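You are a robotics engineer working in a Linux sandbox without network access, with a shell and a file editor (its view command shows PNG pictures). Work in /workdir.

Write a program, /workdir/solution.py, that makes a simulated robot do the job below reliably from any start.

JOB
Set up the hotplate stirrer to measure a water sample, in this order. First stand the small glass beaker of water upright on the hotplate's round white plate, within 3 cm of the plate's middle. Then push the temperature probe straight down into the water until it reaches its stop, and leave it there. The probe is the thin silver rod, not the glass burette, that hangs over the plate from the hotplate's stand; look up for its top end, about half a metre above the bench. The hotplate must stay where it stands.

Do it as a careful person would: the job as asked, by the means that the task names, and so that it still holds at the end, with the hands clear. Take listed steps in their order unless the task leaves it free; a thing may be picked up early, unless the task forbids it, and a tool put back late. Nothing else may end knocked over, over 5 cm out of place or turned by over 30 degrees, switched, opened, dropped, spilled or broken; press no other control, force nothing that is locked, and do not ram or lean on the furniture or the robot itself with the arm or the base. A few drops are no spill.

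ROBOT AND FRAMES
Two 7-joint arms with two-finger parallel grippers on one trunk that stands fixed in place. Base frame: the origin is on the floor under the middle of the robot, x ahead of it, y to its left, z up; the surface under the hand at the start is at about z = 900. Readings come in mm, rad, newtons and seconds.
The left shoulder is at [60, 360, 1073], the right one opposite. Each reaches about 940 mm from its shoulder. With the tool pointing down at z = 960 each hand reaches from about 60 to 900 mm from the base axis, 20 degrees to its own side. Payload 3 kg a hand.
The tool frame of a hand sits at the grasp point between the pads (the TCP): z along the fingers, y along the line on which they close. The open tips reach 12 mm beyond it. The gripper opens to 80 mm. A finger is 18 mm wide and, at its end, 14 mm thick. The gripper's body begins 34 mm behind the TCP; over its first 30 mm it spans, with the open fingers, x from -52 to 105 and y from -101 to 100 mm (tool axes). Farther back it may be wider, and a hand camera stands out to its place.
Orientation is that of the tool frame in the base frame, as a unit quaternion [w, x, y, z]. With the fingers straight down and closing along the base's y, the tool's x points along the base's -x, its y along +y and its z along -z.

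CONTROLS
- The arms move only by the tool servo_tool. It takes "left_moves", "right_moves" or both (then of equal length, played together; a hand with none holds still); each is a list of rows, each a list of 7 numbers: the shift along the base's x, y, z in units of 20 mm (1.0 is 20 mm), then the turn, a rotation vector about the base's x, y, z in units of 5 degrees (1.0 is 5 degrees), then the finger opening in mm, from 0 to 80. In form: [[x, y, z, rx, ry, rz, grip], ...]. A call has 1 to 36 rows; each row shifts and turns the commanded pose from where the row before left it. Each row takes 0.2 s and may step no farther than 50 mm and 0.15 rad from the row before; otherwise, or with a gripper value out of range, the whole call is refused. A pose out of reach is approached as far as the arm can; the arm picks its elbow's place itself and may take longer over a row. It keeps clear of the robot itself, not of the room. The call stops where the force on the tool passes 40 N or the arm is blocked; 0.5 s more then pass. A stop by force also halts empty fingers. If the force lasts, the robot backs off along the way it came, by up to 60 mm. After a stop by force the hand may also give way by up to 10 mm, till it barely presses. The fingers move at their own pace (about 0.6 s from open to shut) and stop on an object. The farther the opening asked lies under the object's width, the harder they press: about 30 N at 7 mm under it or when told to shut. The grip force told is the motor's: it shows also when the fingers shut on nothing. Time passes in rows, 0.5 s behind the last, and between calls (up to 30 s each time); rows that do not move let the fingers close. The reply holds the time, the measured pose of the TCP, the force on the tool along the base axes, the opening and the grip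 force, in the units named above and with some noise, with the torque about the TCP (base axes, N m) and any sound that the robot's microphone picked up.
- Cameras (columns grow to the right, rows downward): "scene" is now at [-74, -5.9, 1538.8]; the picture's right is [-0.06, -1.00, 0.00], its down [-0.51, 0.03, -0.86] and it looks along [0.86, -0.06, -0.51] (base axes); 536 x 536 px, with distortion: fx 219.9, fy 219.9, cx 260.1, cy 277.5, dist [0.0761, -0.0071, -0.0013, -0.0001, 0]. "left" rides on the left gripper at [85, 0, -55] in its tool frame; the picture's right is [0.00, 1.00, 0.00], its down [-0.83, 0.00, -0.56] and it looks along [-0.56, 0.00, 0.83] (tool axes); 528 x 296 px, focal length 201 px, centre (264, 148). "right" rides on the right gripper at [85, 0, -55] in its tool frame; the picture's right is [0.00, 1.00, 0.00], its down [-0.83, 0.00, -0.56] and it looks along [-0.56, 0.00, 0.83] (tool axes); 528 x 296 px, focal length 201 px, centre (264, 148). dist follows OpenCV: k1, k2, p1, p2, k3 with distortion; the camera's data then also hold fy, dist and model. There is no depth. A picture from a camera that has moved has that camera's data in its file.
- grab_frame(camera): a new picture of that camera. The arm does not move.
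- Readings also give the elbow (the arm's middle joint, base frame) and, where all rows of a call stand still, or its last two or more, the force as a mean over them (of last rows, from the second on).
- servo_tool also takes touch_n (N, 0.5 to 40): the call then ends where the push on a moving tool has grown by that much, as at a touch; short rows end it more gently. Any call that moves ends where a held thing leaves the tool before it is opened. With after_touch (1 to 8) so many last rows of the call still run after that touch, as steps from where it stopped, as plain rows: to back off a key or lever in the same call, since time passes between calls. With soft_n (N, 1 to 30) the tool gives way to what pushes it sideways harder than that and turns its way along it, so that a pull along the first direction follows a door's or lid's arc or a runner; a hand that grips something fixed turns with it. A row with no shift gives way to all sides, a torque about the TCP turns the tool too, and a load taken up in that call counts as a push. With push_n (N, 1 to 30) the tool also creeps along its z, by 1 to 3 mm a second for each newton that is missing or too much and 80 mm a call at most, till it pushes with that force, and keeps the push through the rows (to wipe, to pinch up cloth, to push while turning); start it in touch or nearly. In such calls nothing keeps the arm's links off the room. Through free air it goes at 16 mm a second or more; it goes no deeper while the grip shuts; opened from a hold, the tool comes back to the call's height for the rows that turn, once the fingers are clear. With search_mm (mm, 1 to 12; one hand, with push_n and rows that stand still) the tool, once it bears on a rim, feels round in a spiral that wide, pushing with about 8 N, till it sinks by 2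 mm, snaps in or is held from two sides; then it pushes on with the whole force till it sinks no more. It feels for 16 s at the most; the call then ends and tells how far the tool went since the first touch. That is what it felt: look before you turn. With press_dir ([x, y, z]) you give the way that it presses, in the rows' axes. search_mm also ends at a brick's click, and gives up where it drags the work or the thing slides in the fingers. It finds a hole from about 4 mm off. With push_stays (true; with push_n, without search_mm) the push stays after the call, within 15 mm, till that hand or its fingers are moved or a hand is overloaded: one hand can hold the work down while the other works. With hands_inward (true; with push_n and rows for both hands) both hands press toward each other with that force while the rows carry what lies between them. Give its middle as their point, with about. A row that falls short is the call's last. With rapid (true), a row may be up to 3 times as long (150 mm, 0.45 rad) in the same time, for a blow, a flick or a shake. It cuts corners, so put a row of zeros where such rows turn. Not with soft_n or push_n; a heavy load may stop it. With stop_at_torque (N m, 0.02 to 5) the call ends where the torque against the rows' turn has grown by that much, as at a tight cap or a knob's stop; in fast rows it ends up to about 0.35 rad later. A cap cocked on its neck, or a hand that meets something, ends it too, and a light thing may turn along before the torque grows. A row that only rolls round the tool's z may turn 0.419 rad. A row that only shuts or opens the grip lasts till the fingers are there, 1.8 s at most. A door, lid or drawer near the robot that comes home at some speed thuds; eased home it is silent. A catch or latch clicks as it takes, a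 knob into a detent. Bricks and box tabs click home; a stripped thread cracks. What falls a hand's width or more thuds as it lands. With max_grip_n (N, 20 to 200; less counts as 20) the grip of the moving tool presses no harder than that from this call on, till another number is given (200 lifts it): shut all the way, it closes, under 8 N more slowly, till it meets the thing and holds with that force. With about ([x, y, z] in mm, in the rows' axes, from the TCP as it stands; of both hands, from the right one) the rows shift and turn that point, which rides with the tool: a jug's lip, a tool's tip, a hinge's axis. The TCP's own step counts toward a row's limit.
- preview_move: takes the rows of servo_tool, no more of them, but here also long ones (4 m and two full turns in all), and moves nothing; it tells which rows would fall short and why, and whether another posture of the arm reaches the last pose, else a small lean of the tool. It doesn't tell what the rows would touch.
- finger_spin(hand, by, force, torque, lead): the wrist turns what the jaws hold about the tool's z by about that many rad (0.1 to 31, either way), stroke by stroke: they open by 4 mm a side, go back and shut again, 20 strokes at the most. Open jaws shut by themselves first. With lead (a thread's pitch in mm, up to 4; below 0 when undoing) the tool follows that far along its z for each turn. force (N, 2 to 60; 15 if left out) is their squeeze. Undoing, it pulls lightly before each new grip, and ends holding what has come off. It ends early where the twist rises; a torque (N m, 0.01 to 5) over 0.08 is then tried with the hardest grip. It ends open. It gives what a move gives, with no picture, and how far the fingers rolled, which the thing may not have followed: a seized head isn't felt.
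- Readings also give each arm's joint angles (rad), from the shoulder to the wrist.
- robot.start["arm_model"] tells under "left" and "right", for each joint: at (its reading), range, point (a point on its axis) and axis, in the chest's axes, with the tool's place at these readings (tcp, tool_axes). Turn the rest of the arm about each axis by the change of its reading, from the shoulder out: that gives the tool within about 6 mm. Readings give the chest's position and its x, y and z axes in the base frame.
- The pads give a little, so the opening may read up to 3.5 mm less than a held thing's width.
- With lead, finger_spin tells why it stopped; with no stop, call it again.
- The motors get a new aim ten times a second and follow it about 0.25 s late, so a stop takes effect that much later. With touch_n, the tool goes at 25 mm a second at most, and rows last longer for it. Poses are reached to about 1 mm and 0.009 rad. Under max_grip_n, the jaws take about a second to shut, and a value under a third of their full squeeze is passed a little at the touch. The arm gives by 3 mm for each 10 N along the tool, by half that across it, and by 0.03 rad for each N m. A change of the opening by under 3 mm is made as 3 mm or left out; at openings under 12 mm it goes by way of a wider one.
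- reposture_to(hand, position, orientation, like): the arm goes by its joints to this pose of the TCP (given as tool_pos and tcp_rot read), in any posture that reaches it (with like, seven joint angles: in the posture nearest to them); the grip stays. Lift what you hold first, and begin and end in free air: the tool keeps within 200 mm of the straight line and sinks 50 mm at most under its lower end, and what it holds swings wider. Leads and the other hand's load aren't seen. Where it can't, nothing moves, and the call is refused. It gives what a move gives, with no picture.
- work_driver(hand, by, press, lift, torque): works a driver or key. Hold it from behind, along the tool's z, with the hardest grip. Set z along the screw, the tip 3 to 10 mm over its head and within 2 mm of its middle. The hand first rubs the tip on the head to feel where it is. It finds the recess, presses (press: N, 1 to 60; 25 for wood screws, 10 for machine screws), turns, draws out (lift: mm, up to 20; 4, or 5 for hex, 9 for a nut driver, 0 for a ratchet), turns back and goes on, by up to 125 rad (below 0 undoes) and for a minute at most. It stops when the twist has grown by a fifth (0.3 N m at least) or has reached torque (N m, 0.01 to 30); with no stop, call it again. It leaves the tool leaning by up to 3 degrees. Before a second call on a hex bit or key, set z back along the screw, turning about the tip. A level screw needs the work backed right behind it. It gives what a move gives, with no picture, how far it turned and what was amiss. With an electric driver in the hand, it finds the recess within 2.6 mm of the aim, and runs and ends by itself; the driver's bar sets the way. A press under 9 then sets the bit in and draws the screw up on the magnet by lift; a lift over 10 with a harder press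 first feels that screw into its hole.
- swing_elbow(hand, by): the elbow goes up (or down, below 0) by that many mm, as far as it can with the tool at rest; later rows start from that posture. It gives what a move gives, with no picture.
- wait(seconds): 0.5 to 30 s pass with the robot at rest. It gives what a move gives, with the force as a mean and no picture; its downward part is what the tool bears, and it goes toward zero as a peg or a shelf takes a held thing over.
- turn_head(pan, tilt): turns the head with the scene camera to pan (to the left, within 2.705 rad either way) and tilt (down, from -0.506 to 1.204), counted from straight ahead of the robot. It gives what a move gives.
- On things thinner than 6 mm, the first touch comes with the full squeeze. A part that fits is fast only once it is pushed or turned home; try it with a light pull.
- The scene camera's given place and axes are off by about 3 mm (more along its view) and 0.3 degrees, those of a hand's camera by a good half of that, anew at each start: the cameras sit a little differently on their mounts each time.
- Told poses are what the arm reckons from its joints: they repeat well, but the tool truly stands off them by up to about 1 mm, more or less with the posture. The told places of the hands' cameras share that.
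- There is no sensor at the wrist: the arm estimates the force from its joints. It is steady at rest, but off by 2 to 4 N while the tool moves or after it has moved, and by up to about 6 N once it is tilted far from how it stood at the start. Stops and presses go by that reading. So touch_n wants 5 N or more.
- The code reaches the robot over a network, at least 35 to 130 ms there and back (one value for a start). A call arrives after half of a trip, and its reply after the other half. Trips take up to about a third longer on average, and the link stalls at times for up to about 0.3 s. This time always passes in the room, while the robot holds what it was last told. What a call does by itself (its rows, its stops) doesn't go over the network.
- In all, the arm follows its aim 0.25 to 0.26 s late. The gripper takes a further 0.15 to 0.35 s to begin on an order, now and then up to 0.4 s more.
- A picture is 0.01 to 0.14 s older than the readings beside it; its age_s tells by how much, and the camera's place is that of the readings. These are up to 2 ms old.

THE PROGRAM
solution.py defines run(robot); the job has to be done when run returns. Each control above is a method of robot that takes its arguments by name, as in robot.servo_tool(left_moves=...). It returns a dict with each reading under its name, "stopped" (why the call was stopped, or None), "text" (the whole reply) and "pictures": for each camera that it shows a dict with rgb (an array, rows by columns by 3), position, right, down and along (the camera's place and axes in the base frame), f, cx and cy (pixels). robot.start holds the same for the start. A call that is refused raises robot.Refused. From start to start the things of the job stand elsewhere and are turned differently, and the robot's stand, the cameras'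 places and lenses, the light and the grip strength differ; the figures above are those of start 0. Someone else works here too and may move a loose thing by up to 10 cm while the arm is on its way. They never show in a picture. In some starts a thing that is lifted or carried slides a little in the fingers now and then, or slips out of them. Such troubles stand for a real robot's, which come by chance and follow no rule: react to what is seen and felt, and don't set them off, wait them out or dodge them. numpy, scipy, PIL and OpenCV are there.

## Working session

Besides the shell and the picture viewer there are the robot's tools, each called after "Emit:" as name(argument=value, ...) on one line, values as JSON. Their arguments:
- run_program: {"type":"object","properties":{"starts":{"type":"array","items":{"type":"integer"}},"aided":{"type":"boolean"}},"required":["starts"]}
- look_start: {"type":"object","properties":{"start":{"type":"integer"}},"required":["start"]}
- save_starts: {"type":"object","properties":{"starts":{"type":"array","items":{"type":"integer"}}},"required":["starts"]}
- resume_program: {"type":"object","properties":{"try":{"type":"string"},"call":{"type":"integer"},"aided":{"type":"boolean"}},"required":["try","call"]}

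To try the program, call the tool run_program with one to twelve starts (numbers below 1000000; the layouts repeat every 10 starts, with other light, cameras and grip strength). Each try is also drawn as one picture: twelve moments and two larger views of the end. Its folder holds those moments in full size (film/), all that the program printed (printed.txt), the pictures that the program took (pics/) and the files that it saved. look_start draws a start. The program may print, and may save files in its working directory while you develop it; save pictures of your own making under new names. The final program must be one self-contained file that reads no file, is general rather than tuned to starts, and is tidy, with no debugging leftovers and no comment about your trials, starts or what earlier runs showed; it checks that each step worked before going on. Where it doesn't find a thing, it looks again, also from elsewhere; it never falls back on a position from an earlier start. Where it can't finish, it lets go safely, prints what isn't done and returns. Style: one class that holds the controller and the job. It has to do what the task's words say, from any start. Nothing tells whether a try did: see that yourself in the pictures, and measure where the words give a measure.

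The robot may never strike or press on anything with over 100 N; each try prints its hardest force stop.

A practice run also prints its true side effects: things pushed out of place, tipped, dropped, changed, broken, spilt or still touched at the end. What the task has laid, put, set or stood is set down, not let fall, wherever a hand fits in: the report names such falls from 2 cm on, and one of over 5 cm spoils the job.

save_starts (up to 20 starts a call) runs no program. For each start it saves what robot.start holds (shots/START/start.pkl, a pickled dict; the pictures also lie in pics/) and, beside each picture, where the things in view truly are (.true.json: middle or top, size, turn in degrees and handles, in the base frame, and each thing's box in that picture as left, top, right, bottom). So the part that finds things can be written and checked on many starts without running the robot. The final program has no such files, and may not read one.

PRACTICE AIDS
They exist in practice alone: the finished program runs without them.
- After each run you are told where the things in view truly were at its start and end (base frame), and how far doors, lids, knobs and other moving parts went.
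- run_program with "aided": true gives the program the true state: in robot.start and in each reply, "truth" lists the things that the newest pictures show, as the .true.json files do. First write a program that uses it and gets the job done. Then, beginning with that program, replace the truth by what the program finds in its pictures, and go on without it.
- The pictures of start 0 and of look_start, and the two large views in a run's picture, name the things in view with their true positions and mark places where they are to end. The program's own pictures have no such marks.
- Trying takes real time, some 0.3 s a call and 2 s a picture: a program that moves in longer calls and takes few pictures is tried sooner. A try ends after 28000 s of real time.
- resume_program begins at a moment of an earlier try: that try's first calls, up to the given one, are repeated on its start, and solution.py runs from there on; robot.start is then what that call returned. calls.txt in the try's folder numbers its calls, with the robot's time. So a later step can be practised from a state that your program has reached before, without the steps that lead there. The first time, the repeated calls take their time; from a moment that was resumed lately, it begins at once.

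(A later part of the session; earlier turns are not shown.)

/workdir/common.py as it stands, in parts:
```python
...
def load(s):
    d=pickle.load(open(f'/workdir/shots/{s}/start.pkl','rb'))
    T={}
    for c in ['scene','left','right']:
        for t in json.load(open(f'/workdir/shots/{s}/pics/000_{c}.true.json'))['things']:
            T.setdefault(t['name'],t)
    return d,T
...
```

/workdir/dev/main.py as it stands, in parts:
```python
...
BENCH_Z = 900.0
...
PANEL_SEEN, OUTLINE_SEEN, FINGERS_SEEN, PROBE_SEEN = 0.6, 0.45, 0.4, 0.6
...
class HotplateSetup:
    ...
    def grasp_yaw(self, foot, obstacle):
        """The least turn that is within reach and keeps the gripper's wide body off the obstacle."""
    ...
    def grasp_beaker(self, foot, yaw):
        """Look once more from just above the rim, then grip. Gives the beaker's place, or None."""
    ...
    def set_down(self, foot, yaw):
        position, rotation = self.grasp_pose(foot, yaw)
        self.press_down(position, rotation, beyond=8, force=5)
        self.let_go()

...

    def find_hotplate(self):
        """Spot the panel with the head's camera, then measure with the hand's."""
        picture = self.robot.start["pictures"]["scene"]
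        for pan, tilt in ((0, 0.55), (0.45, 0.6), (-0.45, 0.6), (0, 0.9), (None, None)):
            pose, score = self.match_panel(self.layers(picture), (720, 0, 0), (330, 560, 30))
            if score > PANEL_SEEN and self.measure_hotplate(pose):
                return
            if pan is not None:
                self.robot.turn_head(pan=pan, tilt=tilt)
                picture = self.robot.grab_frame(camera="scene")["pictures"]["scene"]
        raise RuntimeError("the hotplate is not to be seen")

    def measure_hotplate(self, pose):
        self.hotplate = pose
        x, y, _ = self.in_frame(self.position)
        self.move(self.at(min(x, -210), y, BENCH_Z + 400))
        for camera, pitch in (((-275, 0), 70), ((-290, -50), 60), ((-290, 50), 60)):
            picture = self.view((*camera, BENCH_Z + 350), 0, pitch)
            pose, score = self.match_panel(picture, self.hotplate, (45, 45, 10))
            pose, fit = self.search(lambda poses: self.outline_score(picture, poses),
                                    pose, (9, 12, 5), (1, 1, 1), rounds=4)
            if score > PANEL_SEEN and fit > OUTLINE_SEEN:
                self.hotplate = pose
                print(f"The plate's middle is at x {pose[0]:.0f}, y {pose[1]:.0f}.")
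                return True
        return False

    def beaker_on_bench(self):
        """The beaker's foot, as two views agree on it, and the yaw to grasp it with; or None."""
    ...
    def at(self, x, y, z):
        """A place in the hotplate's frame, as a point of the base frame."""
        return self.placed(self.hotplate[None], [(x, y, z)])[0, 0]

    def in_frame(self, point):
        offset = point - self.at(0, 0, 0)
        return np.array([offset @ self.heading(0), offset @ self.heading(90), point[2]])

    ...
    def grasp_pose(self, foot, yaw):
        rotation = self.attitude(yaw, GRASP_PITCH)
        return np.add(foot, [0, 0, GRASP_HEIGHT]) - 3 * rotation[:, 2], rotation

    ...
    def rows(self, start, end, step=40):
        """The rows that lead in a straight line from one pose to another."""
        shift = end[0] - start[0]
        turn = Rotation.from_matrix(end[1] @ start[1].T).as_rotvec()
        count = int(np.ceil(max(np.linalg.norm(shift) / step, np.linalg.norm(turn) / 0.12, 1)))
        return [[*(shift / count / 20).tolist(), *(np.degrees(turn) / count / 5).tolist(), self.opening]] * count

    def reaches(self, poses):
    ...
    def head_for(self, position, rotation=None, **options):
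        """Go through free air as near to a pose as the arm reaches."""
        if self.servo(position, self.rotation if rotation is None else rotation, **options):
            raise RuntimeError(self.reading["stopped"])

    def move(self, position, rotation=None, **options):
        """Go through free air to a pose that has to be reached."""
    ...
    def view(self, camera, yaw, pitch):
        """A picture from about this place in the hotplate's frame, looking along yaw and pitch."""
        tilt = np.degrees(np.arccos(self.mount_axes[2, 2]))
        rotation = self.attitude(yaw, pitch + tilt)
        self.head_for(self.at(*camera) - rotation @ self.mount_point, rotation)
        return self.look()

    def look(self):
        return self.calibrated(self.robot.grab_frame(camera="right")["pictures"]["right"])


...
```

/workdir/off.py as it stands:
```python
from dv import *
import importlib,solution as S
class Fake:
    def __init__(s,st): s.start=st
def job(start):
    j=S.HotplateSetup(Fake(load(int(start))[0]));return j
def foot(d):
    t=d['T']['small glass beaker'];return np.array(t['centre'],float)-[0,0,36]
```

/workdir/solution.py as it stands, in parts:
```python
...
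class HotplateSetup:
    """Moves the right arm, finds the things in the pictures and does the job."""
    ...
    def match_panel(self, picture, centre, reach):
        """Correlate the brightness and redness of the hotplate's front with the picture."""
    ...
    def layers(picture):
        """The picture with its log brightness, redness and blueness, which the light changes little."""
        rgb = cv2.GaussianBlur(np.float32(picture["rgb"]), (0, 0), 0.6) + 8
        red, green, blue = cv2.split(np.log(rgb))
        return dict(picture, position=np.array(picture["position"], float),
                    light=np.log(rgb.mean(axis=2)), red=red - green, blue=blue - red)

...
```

View /workdir/runs/028_start815529/film.png

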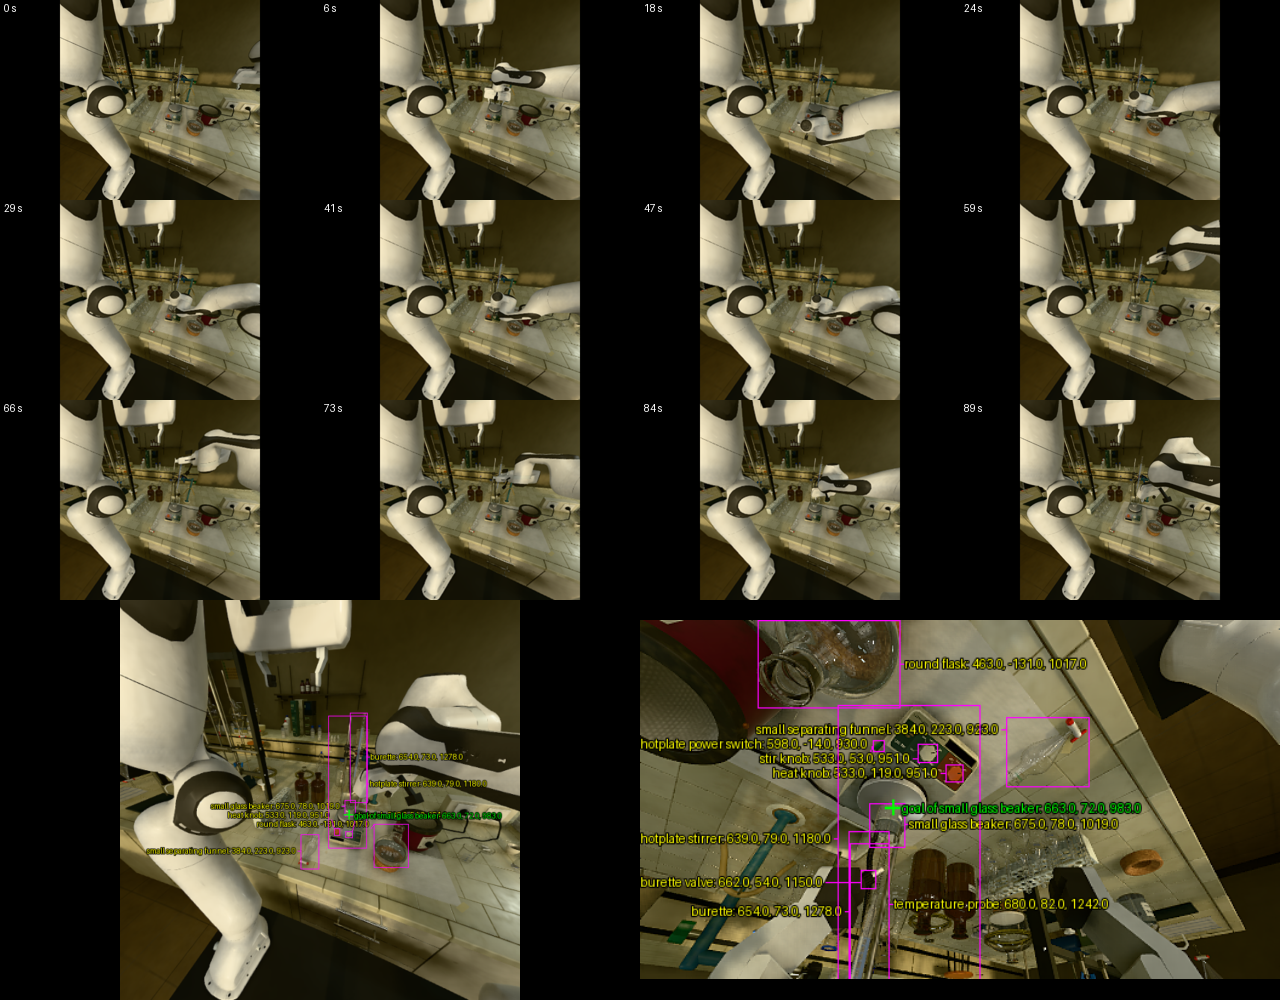

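```bash
cd /workdir && python3 rep.py runs/027* runs/028* 2>&1 | tail -30; cat t25.py | head -60; ls runs/028_start926471/pics
```

```text
027_start110 B0.66 B0.65 B0.75 H0.65 P0.67 P0.70 P0.64 P0.57 P0.56 P0.58
027_start111 B0.57 B0.64 B0.69 H0.50 P0.57 P0.57 P0.41 P0.66 P0.36 P0.58
027_start112 B0.66 B0.62 B0.61 H0.57 P0.61 P0.65 P0.40 P0.73 P0.38 P0.69
027_start113 B0.58 B0.60 B0.62 H0.53 P0.49 P0.56 P0.42 P0.65 P0.37 P0.65
027_start114 B0.68 B0.63 B0.74 H0.60 P0.65 P0.68 P0.56 P0.55 P0.53 P0.58
027_start115 B0.60 B0.62 B0.72 H0.69 P0.76 P0.66 P0.59 P0.67 P0.60 P0.67
027_start116 B0.67 B0.68 B0.57 H0.58 P0.64 P0.65 P0.52 P0.67 P0.48 P0.69
027_start117 B0.77 B0.76 B0.66 H0.60 P0.61 P0.62 P0.49 P0.33 P0.45 P0.40
027_start118 B0.58 B0.64 B0.70 H0.58 P0.68 P0.63 P0.59 P0.64 P0.57 P0.66
027_start119 B0.60 B0.61 B0.80 H0.69 P0.66 P0.66 P0.56 P0.63 P0.59 P0.62
_start150773 B0.64 B0.64 B0.74 H0.60 P0.68 P0.65 P0.60 P0.62 P0.64 P0.58
8_start17350 B0.64 B0.64 B0.59 H0.59 P0.64 P0.63 P0.49 P0.67 P0.47 P0.56
_start264114 B0.64 B0.62 B0.65 H0.60 P0.64 P0.61 P0.56 P0.60 P0.46 P0.65
8_start28861 B0.58 B0.61 B0.70 H0.56 P0.69 P0.64 P0.43 P0.63 P0.43 P0.64
_start377245 B0.60 B0.63 B0.70 H0.64 P0.67 P0.63 P0.64 P0.66 P0.57 P0.67
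28_start4021 B0.64 B0.63 B0.71 H0.61 P0.66 P0.71 P0.50 P0.53 P0.54 P0.57
_start481936 B0.71 B0.72 B0.71 H0.58 P0.65 P0.61 P0.49 P0.46 P0.48 P0.53
_start590687 B0.73 B0.72 B0.78 H0.64 P0.68 P0.57 P0.66 P0.65 P0.60 P0.62
_start702318 B0.59 B0.64 B0.74 H0.67 P0.71 P0.61 P0.57 P0.67 P0.48 P0.66
_start815529 B0.64 B0.63 B0.74 H0.66 P0.68 P0.67 P0.54 P0.57 P0.50 P0.52
_start926471 B0.59 B0.61 B0.72 H0.59 P0.73 P0.63 P0.55 P0.78 P0.43 P0.73
8_start93402 B0.66 B0.63 B0.60 H0.56 P0.65 P0.65 P0.42 P0.62 P0.37 P0.67
import sys,re,time
from rep import *
for run in sys.argv[1:]:
    j,L=replay(run)
    true=j.at(*S.PROBE_TOP);P=[p for k,f,p in L if k=='probe'];o=[]
    for pics in zip(P,P[1:]):
        expected=j.at(*S.PROBE_TOP)
        def score(tops):
            stray = np.sum((tops - expected)[:, :2] ** 2, axis=1)
            return np.mean([j.probe_score(p, tops) for p in pics], axis=0) - 0.004 * stray
        t=time.time();top,fit=j.search(score, expected-[0,0,24], (9, 9, 40), (1, 1, 2), rounds=3)
        o.append('%s %.2f'%((top-true).round(1),fit))
    print(run[-12:],*o,'%.2fs'%(time.time()-t))
000_left.json
000_left.png
000_right.json
000_right.png
000_scene.json
000_scene.png
003_right.json
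003_right.png
006_right.json
006_right.png
008_right.json
008_right.png
012_right.json
012_right.png
028_right.json
028_right.png
030_right.json
030_right.png
042_right.json
042_right.png
044_right.json
044_right.png
048_right.json
048_right.png
050_right.json
050_right.png
063_right.json
063_right.png
065_right.json
065_right.png
069_right.json
069_right.png
071_right.json
071_right.png
```

```bash
cd /workdir && ls shots | wc -l && cat > t40.py <<'E'
import sys,pickle,glob,json,os
import numpy as np
import solution as S
class R: pass
for d in sorted(glob.glob('shots/*'),key=lambda s:int(s.split('/')[1])):
    n=int(d.split('/')[1])
    if len(sys.argv)>1 and n<int(sys.argv[1]): continue
    r=R(); r.start=pickle.load(open(d+'/start.pkl','rb'))
    j=S.HotplateSetup(r); p=r.start['pictures']['scene']
    pose,sc=j.match_panel(j.layers(p),(720,0,0),(330,560,30))
    T={0:(613,-79),1:(813,21),2:(613,21),5:(613,21),3:(663,21),4:(663,71),8:(663,71),9:(663,71),6:(713,21),7:(713,-179)}[n%10]
    print(n,np.round(p['position']),np.round(p['along'],2),'%.2f'%sc,(pose-[*T,0]).round(0),[v for k,v in r.start.items() if 'head' in k])
E
python3 t40.py; for s in 027_start114 028_start815529; do cat runs/$s/pics/000_scene.json; echo; done
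```

```text
70
0 [ -74.   -6. 1539.] [ 0.86 -0.06 -0.51] 0.89 [-11.  -8.   1.] [[-0.065, 0.532]]
1 [ -77.   22. 1537.] [ 0.83  0.21 -0.52] 0.86 [-13.  -4.  -1.] [[0.251, 0.55]]
2 [ -75.   -7. 1537.] [ 0.85 -0.06 -0.53] 0.87 [-3. -6.  1.] [[-0.077, 0.555]]
3 [ -75.    6. 1536.] [ 0.84  0.06 -0.54] 0.85 [-2.  1.  0.] [[0.072, 0.571]]
4 [ -77.   24. 1540.] [ 0.84  0.23 -0.5 ] 0.88 [-4.  2.  1.] [[0.267, 0.522]]
5 [ -76.  -17. 1537.] [ 0.84 -0.16 -0.52] 0.85 [-9. -5.  1.] [[-0.187, 0.548]]
6 [ -76.  -12. 1533.] [ 0.82 -0.11 -0.56] 0.82 [-10.   0.   0.] [[-0.136, 0.597]]
7 [ -73.   -3. 1542.] [ 0.88 -0.03 -0.48] 0.79 [-0. -0.  1.] [[-0.033, 0.496]]
8 [ -74.    9. 1538.] [ 0.85  0.09 -0.51] 0.85 [-6. -1.  1.] [[0.103, 0.539]]
9 [ -75.   12. 1538.] [ 0.85  0.11 -0.51] 0.84 [-11.   1.   1.] [[0.133, 0.539]]
10 [ -76.   -4. 1532.] [ 0.82 -0.04 -0.57] 0.90 [-9.  1.  1.] [[-0.047, 0.613]]
11 [ -76.   16. 1537.] [ 0.84  0.15 -0.52] 0.86 [  0. -10.  -1.] [[0.175, 0.548]]
12 [ -74.    3. 1536.] [ 0.85  0.03 -0.53] 0.86 [-7. -3.  1.] [[0.033, 0.559]]
13 [ -74.   -2. 1538.] [ 0.86 -0.02 -0.52] 0.83 [3. 4. 1.] [[-0.024, 0.541]]
14 [-7.300e+01  1.000e+00  1.541e+03] [ 0.87  0.01 -0.49] 0.84 [-0. -1.  2.] [[0.007, 0.506]]
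15 [ -75.   10. 1537.] [ 0.85  0.1  -0.52] 0.90 [7. 4. 0.] [[0.113, 0.552]]
16 [ -75.   20. 1542.] [ 0.86  0.2  -0.47] 0.79 [-17.  -2.   1.] [[0.227, 0.494]]
17 [ -72.   -4. 1551.] [ 0.92 -0.04 -0.39] 0.83 [-3. -6.  0.] [[-0.038, 0.403]]
18 [ -74.   15. 1541.] [ 0.86  0.15 -0.48] 0.88 [-7.  1.  0.] [[0.171, 0.503]]
19 [ -75.    5. 1536.] [ 0.84  0.04 -0.53] 0.84 [4. 3. 1.] [[0.052, 0.564]]
20 [ -76.    9. 1534.] [ 0.83  0.08 -0.55] 0.88 [-8.  2.  1.] [[0.101, 0.586]]
21 [ -75.  -18. 1540.] [ 0.85 -0.18 -0.49] 0.84 [-8. -5.  1.] [[-0.204, 0.515]]
22 [ -75.    7. 1536.] [ 0.84  0.06 -0.54] 0.86 [-6.  5.  1.] [[0.077, 0.565]]
23 [ -74.  -12. 1540.] [ 0.86 -0.12 -0.49] 0.88 [-3.  3.  0.] [[-0.134, 0.515]]
24 [ -74.   18. 1545.] [ 0.88  0.18 -0.45] 0.89 [-3. -5.  1.] [[0.201, 0.464]]
25 [ -73.    8. 1542.] [ 0.88  0.08 -0.48] 0.88 [ 0. -1.  1.] [[0.089, 0.496]]
26 [ -74.  -13. 1544.] [ 0.88 -0.13 -0.46] 0.83 [-5.  1.  1.] [[-0.143, 0.475]]
27 [ -84.  -40. 1535.] [ 0.75 -0.37 -0.55] 0.81 [-1. -6.  0.] [[-0.463, 0.581]]
28 [ -78.   22. 1535.] [ 0.82  0.21 -0.54] 0.83 [-7.  4.  2.] [[0.248, 0.572]]
29 [ -78.   29. 1541.] [ 0.83  0.28 -0.48] 0.86 [-7.  1.  1.] [[0.321, 0.504]]
30 [ -75.  -17. 1541.] [ 0.86 -0.16 -0.49] 0.90 [-4. -4.  1.] [[-0.185, 0.51]]
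31 [ -74.  -14. 1542.] [ 0.87 -0.14 -0.48] 0.85 [ 1. -0.  0.] [[-0.159, 0.503]]
32 [ -74.    2. 1537.] [ 0.85  0.02 -0.53] 0.86 [-3.  2.  1.] [[0.028, 0.555]]
33 [ -74.    7. 1537.] [ 0.85  0.07 -0.52] 0.82 [-5. -1.  1.] [[0.082, 0.552]]
34 [ -73.   -5. 1543.] [ 0.88 -0.05 -0.46] 0.83 [-5. -1.  1.] [[-0.054, 0.482]]
35 [ -77.  -13. 1533.] [ 0.82 -0.12 -0.56] 0.88 [-4. -5.  0.] [[-0.147, 0.6]]
36 [ -76.   24. 1544.] [ 0.86  0.23 -0.46] 0.85 [-8.  3.  1.] [[0.265, 0.475]]
37 [ -76.  -26. 1548.] [ 0.87 -0.26 -0.42] 0.84 [-4.  0.  1.] [[-0.288, 0.435]]
38 [ -78.   25. 1537.] [ 0.82  0.24 -0.53] 0.87 [1. 3. 1.] [[0.286, 0.555]]
39 [ -76.   18. 1538.] [ 0.84  0.17 -0.52] 0.82 [8. 0. 2.] [[0.204, 0.548]]
40 [-7.500e+01 -1.000e+00  1.535e+03] [ 0.84 -0.01 -0.54] 0.89 [-0.  4.  1.] [[-0.009, 0.574]]
41 [ -73.   20. 1552.] [ 0.9   0.2  -0.38] 0.84 [1. 4. 0.] [[0.216, 0.387]]
42 [ -77.   19. 1536.] [ 0.82  0.18 -0.54] 0.88 [-3.  2.  1.] [[0.213, 0.571]]
43 [ -77.   25. 1539.] [ 0.83  0.24 -0.51] 0.87 [ 1. -2.  1.] [[0.283, 0.532]]
44 [ -75.   15. 1540.] [ 0.85  0.15 -0.5 ] 0.88 [-5. -5.  1.] [[0.171, 0.522]]
45 [ -74.   -4. 1540.] [ 0.87 -0.04 -0.5 ] 0.86 [-3. -1.  1.] [[-0.044, 0.52]]
46 [ -75.   -7. 1536.] [ 0.84 -0.07 -0.54] 0.87 [-5.  2.  1.] [[-0.08, 0.564]]
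47 [ -78.  -34. 1546.] [ 0.84 -0.33 -0.44] 0.88 [ 9. -2.  1.] [[-0.377, 0.452]]
48 [ -73.    8. 1542.] [ 0.87  0.07 -0.48] 0.89 [-13.   3.   1.] [[0.084, 0.501]]
49 [ -74.   -7. 1541.] [ 0.87 -0.06 -0.49] 0.86 [-1.  3.  1.] [[-0.073, 0.513]]
50 [ -76.    9. 1534.] [ 0.83  0.09 -0.56] 0.92 [-12.  -0.   1.] [[0.103, 0.592]]
51 [ -73.    8. 1542.] [ 0.88  0.07 -0.48] 0.87 [ 1. -8. -1.] [[0.086, 0.496]]
52 [ -76.   14. 1536.] [ 0.83  0.14 -0.53] 0.90 [-9.  4.  1.] [[0.164, 0.562]]
53 [ -76.   23. 1541.] [ 0.84  0.22 -0.49] 0.86 [3. 2. 1.] [[0.251, 0.511]]
54 [ -76.   13. 1535.] [ 0.83  0.12 -0.55] 0.85 [1. 4. 1.] [[0.143, 0.576]]
55 [ -74.   -7. 1538.] [ 0.85 -0.06 -0.52] 0.79 [-4.  4.  1.] [[-0.075, 0.545]]
56 [ -75.   19. 1544.] [ 0.87  0.19 -0.46] 0.87 [ 1. -5.  1.] [[0.213, 0.482]]
57 [ -79.  -37. 1550.] [ 0.84 -0.36 -0.4 ] 0.81 [-1. -4.  0.] [[-0.407, 0.407]]
58 [ -76.   16. 1535.] [ 0.83  0.15 -0.54] 0.83 [-4. -1.  1.] [[0.183, 0.574]]
59 [ -76.   16. 1537.] [ 0.84  0.15 -0.52] 0.83 [2. 6. 2.] [[0.18, 0.55]]
100 [ -76.   11. 1534.] [ 0.83  0.1  -0.55] 0.91 [-0.  4.  1.] [[0.124, 0.586]]
101 [ -76.   17. 1537.] [ 0.84  0.16 -0.52] 0.89 [-5. -1.  1.] [[0.185, 0.548]]
102 [ -77.   20. 1537.] [ 0.83  0.19 -0.52] 0.91 [-12.  -1.   1.] [[0.229, 0.553]]
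103 [-7.400e+01  1.000e+00  1.537e+03] [ 0.85  0.01 -0.53] 0.86 [-11.  -2.   1.] [[0.007, 0.553]]
104 [ -82.   33. 1533.] [ 0.77  0.3  -0.56] 0.85 [4. 9. 1.] [[0.379, 0.6]]
105 [ -75.   -9. 1534.] [ 0.83 -0.08 -0.55] 0.84 [-4. -2.  0.] [[-0.098, 0.581]]
106 [ -75.   13. 1536.] [ 0.84  0.12 -0.53] 0.74 [3. 2. 1.] [[0.141, 0.562]]
107 [ -73.   -0. 1541.] [ 0.88  0.   -0.48] 0.81 [8. 2. 1.] [[0.0, 0.504]]
108 [ -77.   21. 1537.] [ 0.83  0.2  -0.53] 0.85 [-2. -4.  1.] [[0.241, 0.553]]
109 [ -76.   24. 1541.] [ 0.85  0.23 -0.48] 0.80 [-6.  2.  2.] [[0.264, 0.504]]
{"position": [-72.4, 2.5, 1545.0], "right": [0.0281, -0.9996, 0.0], "down": [-0.4487, -0.0126, -0.8936], "along": [0.8933, 0.0251, -0.4489], "f": 189.6, "cx": 260.1, "cy": 277.5, "fy": 189.6, "dist": [0.0761, -0.0071, -0.0013, -0.0001, 0], "model": "radial", "age_s": 0.026}
{"position": [-80.3, 28.6, 1532.3], "right": [0.3232, -0.9463, 0.0], "down": [-0.5381, -0.1838, -0.8226], "along": [0.7784, 0.2658, -0.5687], "f": 208.8, "cx": 260.1, "cy": 277.5, "fy": 208.8, "dist": [0.0761, -0.0071, -0.0013, -0.0001, 0], "model": "radial", "age_s": 0.015}
```

View /workdir/runs/028_start815529/pics/000_scene.png

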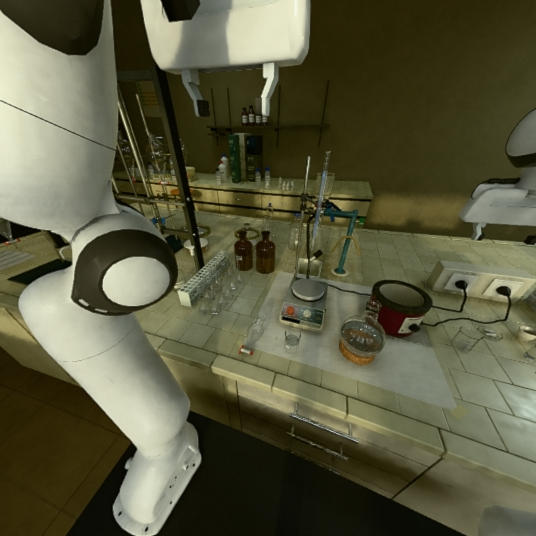

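```bash
cd /workdir && cat rep.py; python3 t25.py runs/027* runs/028* 2>&1 | tail -30
```

```text
import glob,sys,re,json,os
from off import *
LAY={0:(613,-79),1:(813,21),2:(613,21),3:(663,21),4:(663,71),5:(613,21),6:(713,21),7:(713,-179),8:(663,71),9:(663,71)}
def replay(run):
    s=int(run.split('start')[-1]);j=job(0);j.camera_errors=[]
    j.hotplate=np.array([*LAY[s%10],0.])+[0,0.5,0]
    out=[]
    for f in sorted(glob.glob(run+'/pics/*_right.png')):
        p=j.calibrated(loadpic(f));c=j.in_frame(p['position']);pitch=-np.degrees(np.arcsin(p['along'][2]))
        kind='start' if '000_' in f else 'probe' if pitch<10 else 'hover' if c[2]<1100 else 'plate' if pitch<50 else 'bench'
        out.append((kind,f,p))
    return j,out
if __name__=='__main__':
  for run in sys.argv[1:]:
    j,L=replay(run);o=[]
    for kind,f,p in L:
        if kind=="probe": continue
        if 0:
            t=j.at(*S.PROBE_TOP)[None];v=t[0]-p['position']
            o.append('%d°:%.2f/%.2f'%(np.degrees(np.arctan2(v[1],v[0])),j.rod_score(p,t)[0],j.probe_score(p,t)[0]))
        elif kind=='plate': o.append('P%.2f'%j.match_beaker([p],j.at(0,0,983),(56,56))[1])
        elif kind=='bench': f0,v=j.match_beaker([p],j.at(-260,0,900),(130,180));o.append('B%.2f'%v)
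        elif kind=='hover': o.append('H%.2f'%j.match_beaker([p],f0,(10,10))[1])
    print(run[-12:],*o)
027_start110 [-1.5 -0.5  0.5] 0.86 [0.  0.5 1.5] 0.36 [-4.  0. -7.] 0.29 0.13s
027_start111 [ 0.2 -0.2  0. ] 0.96 [  0.  -1. -48.] 0.47 [  0.8  -0.8 -48. ] 0.32 0.12s
027_start112 [ 0.8 -0.8 -1. ] 0.84 [-0.8 -0.2  0. ] 0.55 [  1.5   0.2 -34.5] 0.37 0.12s
027_start113 [-1.  -0.5  0.5] 0.92 [-0.8  0.2 -8.5] 0.65 [ -1.   -1.  -30.5] 0.42 0.12s
027_start114 [-0.2  0.   0.5] 0.93 [-1.  -0.2 -0.5] 0.74 [-1.8  0.8 -5. ] 0.39 0.12s
027_start115 [0.5 0.8 1. ] 0.96 [-4.2  1.  -4. ] 0.63 [-3.5  0.  -2.5] 0.38 0.12s
027_start116 [ 0.5 -0.2  1. ] 0.96 [-0.2 -1.5 -1.5] 0.71 [  2.5   0.2 -32. ] 0.36 0.11s
027_start117 [-1.2  0.   1.5] 0.90 [-2.   0.  -0.5] 0.56 [-2.5  1.5 -3. ] 0.29 0.13s
027_start118 [ 0.5 -0.5  1. ] 0.94 [-1.2 -0.8  1. ] 0.47 [ -2.2  -1.  -24.5] 0.40 0.12s
027_start119 [-0.2  0.2  0.5] 0.93 [-0.2 -0.5  2. ] 0.42 [  2.   -1.2 -33. ] 0.34 0.11s
_start150773 [ 0.5  0.8 -0.5] 0.95 [-0.5 -0.5 -3. ] 0.67 [-1.5  0.2 -5.5] 0.41 0.12s
8_start17350 [-0.5  0.2  2. ] 0.97 [-1.2 -0.5 -1. ] 0.82 [ -1.   -1.2 -28. ] 0.42 0.12s
_start264114 [-0.8 -0.5  1. ] 0.96 [-1.5 -0.5 -0.5] 0.70 [ -2.2  -2.  -24.5] 0.39 0.12s
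8_start28861 [ 0.5 -0.5 -0.5] 0.95 [ 0.5 -0.5 -1.5] 0.41 [ -5.5   2.  -32. ] 0.31 0.11s
_start377245 [-0.5 -0.2  1. ] 0.96 [-1.8 -1.   0. ] 0.68 [ -2.   -1.2 -24. ] 0.38 0.13s
28_start4021 [ 0.  -0.8  1. ] 0.90 [0.5 0.5 0. ] 0.44 [ -4.8   0.  -19.5] 0.41 0.12s
_start481936 [1. 1. 3.] 0.92 [ 0.5 -1.5 -1. ] 0.76 [  0.8  -0.5 -25.5] 0.37 0.11s
_start590687 [0.2 0.8 1. ] 0.90 [-4.2  1.  -3.5] 0.48 [-3.5  1.5 -4. ] 0.32 0.12s
_start702318 [0.8 0.2 1. ] 0.95 [ 0.8 -0.2  1.5] 0.53 [  0.    0.5 -33.5] 0.38 0.11s
_start815529 [-0.8  0.   1. ] 0.88 [-1.8  0.5 -1. ] 0.67 [-2.5  0.8 -4. ] 0.39 0.13s
_start926471 [-1.5  0.2  1. ] 0.89 [-1.8  1.   0. ] 0.42 [  0.5   1.5 -50. ] 0.33 0.11s
8_start93402 [-0.2 -0.8  0.5] 0.94 [-1.  -0.5 -1. ] 0.64 [  1.5   0.2 -32. ] 0.40 0.12s
```

Emit:
save_starts(starts=[114,815529])

```text
shots/114: start.pkl, pics/000_scene.true.json, pics/000_right.true.json, pics/000_left.true.json
shots/815529: start.pkl, pics/000_scene.true.json, pics/000_right.true.json, pics/000_left.true.json
```

```bash
cd /workdir && cat > t41.py <<'E'
import sys,pickle,glob
import numpy as np
np.set_printoptions(suppress=True,linewidth=200)
n_std=0
for d in sorted(glob.glob('shots/*'),key=lambda s:int(s.split('/')[1])):
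    n=int(d.split('/')[1])
    s=pickle.load(open(d+'/start.pkl','rb'))
    L,R=np.array(s['left_tool_pos']),np.array(s['right_tool_pos'])
    if np.linalg.norm(L-[573,360,1306])<10 and np.linalg.norm(R-[573,-360,1306])<10: n_std+=1; continue
    print(n,L.round(),np.round(s['left_tcp_rot'],2),R.round(),np.round(s['right_tcp_rot'],2),s['head pan, tilt'])
print('standard',n_std)
E
python3 t41.py
```

```text
4 [ 272.  197. 1562.] [ 0. -0.  1.  0.] [ 573. -360. 1306.] [0. 0. 1. 0.] [0.267, 0.522]
7 [ 573.  360. 1307.] [ 0.  0.  1. -0.] [ 270. -200. 1563.] [0. 0. 1. 0.] [-0.033, 0.496]
17 [ 573.  360. 1307.] [0. 0. 1. 0.] [ 273. -195. 1562.] [0. 0. 1. 0.] [-0.038, 0.403]
27 [ 573.  360. 1307.] [0. 0. 1. 0.] [ 259. -214. 1563.] [-0.  0.  1.  0.] [-0.463, 0.581]
37 [ 573.  360. 1306.] [0. 0. 1. 0.] [ 261. -212. 1563.] [0. 0. 1. 0.] [-0.288, 0.435]
47 [ 573.  360. 1306.] [0. 0. 1. 0.] [ 261. -211. 1563.] [0. 0. 1. 0.] [-0.377, 0.452]
107 [ 573.  360. 1306.] [0. 0. 1. 0.] [ 264. -208. 1563.] [0. 0. 1. 0.] [0.0, 0.504]
114 [ 273.  196. 1562.] [ 0.  0.  1. -0.] [ 573. -360. 1307.] [0. 0. 1. 0.] [0.028, 0.466]
815529 [ 272.  197. 1563.] [ 0. -0.  1. -0.] [ 573. -360. 1306.] [ 0. -0.  1.  0.] [0.33, 0.606]
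standard 63
```

```bash
cd /workdir && cat mk.sh dev/harness.py; for s in 027_start117 028_start590687; do cat runs/$s/pics/000_right.json | cut -c1-60; echo; done; head -30 runs/028_start815529/calls.txt | cut -c1-200
```

```text
#!/bin/sh
sed '/^def run(robot)/,$d' dev/main.py > solution.py && cat "$1" >> solution.py
TARGETS={(365,-55):(-320,-45),(560,-22):(-275,-130),(364,65):(-345,60),(395,58):(-255,90),(425,98):(-208,-60),
 (381,3):(-210,-98),(452,84):(-208,60),(490,-111):(-300,95),(423,27):(-310,-110),(401,83):(-250,26)}
def run(robot):
    j=HotplateSetup(robot)
    j.find_hotplate()
    old,yaw=j.beaker_on_bench()
    key=min(TARGETS,key=lambda k:np.linalg.norm(old[:2]-k))
    new=j.at(*TARGETS[key],BENCH_Z)
    foot=j.grasp_beaker(old,yaw)
    j.move(*j.grasp_pose(foot+[0,0,50],yaw),step=20)
    y2=j.grasp_yaw(new,j.at(-200,-202,965))
    j.move(*j.grasp_pose(new+[0,0,50],y2),step=15)
    j.set_down(new,y2)
    j.view((-290,0,BENCH_Z+350),0,74)
    print('--- moved to',TARGETS[key],'with yaw',y2,'t',j.reading['time_s'])
    real_bench=j.beaker_on_bench;state={'n':0,'slip':key in((401,83),(452,84))}
    def bench():
        state['n']+=1
        if state['n']==1:return old,yaw
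        r=real_bench();print('found',None if r is None else (j.in_frame(r[0])[:2].round(),r[1]));return r
    j.beaker_on_bench=bench
    real_try=j.try_move
    def try_move(position,rotation,**o):
        if state['slip'] and j.holding():
            state['slip']=False
            real_try(j.position+[0,0,12],rotation,step=10)
            j.reading=robot.servo_tool(right_moves=[[0]*6+[60]]*3+[[0,0,1,0,0,0,60]]*2)
            return False
        return real_try(position,rotation,**o)
    j.try_move=try_move
    j.find_hotplate=lambda:None
    j.run()
{"position": [171.6, -215.7, 1618.3], "right": [0.0014, 1.0,

{"position": [186.6, -197.0, 1618.0], "right": [-0.0005, 1.0

1 2.6 s servo_tool
2 6.4 s servo_tool
3 6.5 s grab_frame
4 8.3 s servo_tool
5 8.4 s grab_frame
6 10.1 s servo_tool
7 10.2 s grab_frame
8 10.4 s preview_move
9 11.7 s servo_tool
10 12.9 s servo_tool
11 13.0 s grab_frame
12 15.6 s servo_tool
13 18.2 s servo_tool
14 20.1 s servo_tool
15 20.9 s servo_tool
16 23.6 s servo_tool
17 24.8 s servo_tool
18 26.7 s servo_tool
19 28.7 s servo_tool
20 30.4 s servo_tool
21 31.4 s servo_tool
22 33.3 s servo_tool
23 33.4 s grab_frame
24 34.7 s servo_tool
25 34.9 s grab_frame
26 38.4 s servo_tool
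27 40.8 s servo_tool
28 42.4 s servo_tool
29 47.1 s servo_tool
30 48.5 s servo_tool
```

```bash
cd /workdir && cp dev/main.py dev/v2_solution.py && python3 - <<'E'
s=open('dev/main.py').read()
old=s[s.index('    def find_hotplate(self):'):s.index('    def measure_hotplate(self, pose):')]
new='''    def find_hotplate(self):
        """Spot the panel in a picture of the whole bench, then measure from close by."""
        for picture in self.overviews():
            pose, score = self.match_panel(picture, (720, 0, 0), (330, 560, 30))
            if score > PANEL_SEEN and self.measure_hotplate(pose):
                return
        raise RuntimeError("the hotplate is not to be seen")

    def overviews(self):
        """Pictures of the bench, taken as they are needed: from the head, then from the hand."""
        yield self.layers(self.robot.start["pictures"]["scene"])
        for pan, tilt in ((0, 0.55), (0.45, 0.6), (-0.45, 0.6)):
            self.robot.turn_head(pan=pan, tilt=tilt)
            yield self.layers(self.robot.grab_frame(camera="scene")["pictures"]["scene"])
        for y in (-300, -150, 0):
            self.head_for([350, y, BENCH_Z + 400])
            yield self.look()

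'''
s=s.replace(old,new)
old='''        return [[*(shift / count / 20).tolist(), *(np.degrees(turn) / count / 5).tolist(), self.opening]] * count
'''
new='''        row = np.append(shift / 20, np.degrees(turn) / 5) / count
        return [[*row.tolist(), self.opening]] * count
'''
assert old in s
s=s.replace(old,new)
open('dev/main.py','w').write(s)
E
cat > dev/h7.py <<'E'
TARGETS={(365,-55):(-320,-45),(560,-22):(-300,60),(425,98):(-325,65),(401,83):(-345,60),(490,-111):(-300,95)}
def run(robot):
    j=HotplateSetup(robot)
    real_over=j.overviews
    def over():
        for i,p in enumerate(real_over()):
            pose,sc=j.match_panel(p,(720,0,0),(330,560,30))
            print('overview',i,pose.round(),round(sc,2))
            if i>=4: yield p
    j.overviews=over
    j.find_hotplate()
    old,yaw=j.beaker_on_bench()
    key=min(TARGETS,key=lambda k:np.linalg.norm(old[:2]-k))
    new=j.at(*TARGETS[key],BENCH_Z)
    foot=j.grasp_beaker(old,yaw)
    j.move(*j.grasp_pose(foot+[0,0,50],yaw),step=20)
    y2=j.grasp_yaw(new,j.at(-200,-202,965))
    j.move(*j.grasp_pose(new+[0,0,50],y2),step=15)
    j.set_down(new,y2)
    j.view((-290,0,BENCH_Z+350),0,74)
    print('--- moved to',TARGETS[key],'with yaw',y2,'t',j.reading['time_s'])
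    real_bench=j.beaker_on_bench;state={'n':0}
    def bench():
        state['n']+=1
        if state['n']==1:return old,yaw
        r=real_bench();print('found',None if r is None else (j.in_frame(r[0])[:2].round(),r[1]));return r
    j.beaker_on_bench=bench
    j.find_hotplate=lambda:None
    j.run()
E
./mk.sh dev/h7.py && python3 -c "import solution"
```

```text
(no output)
```

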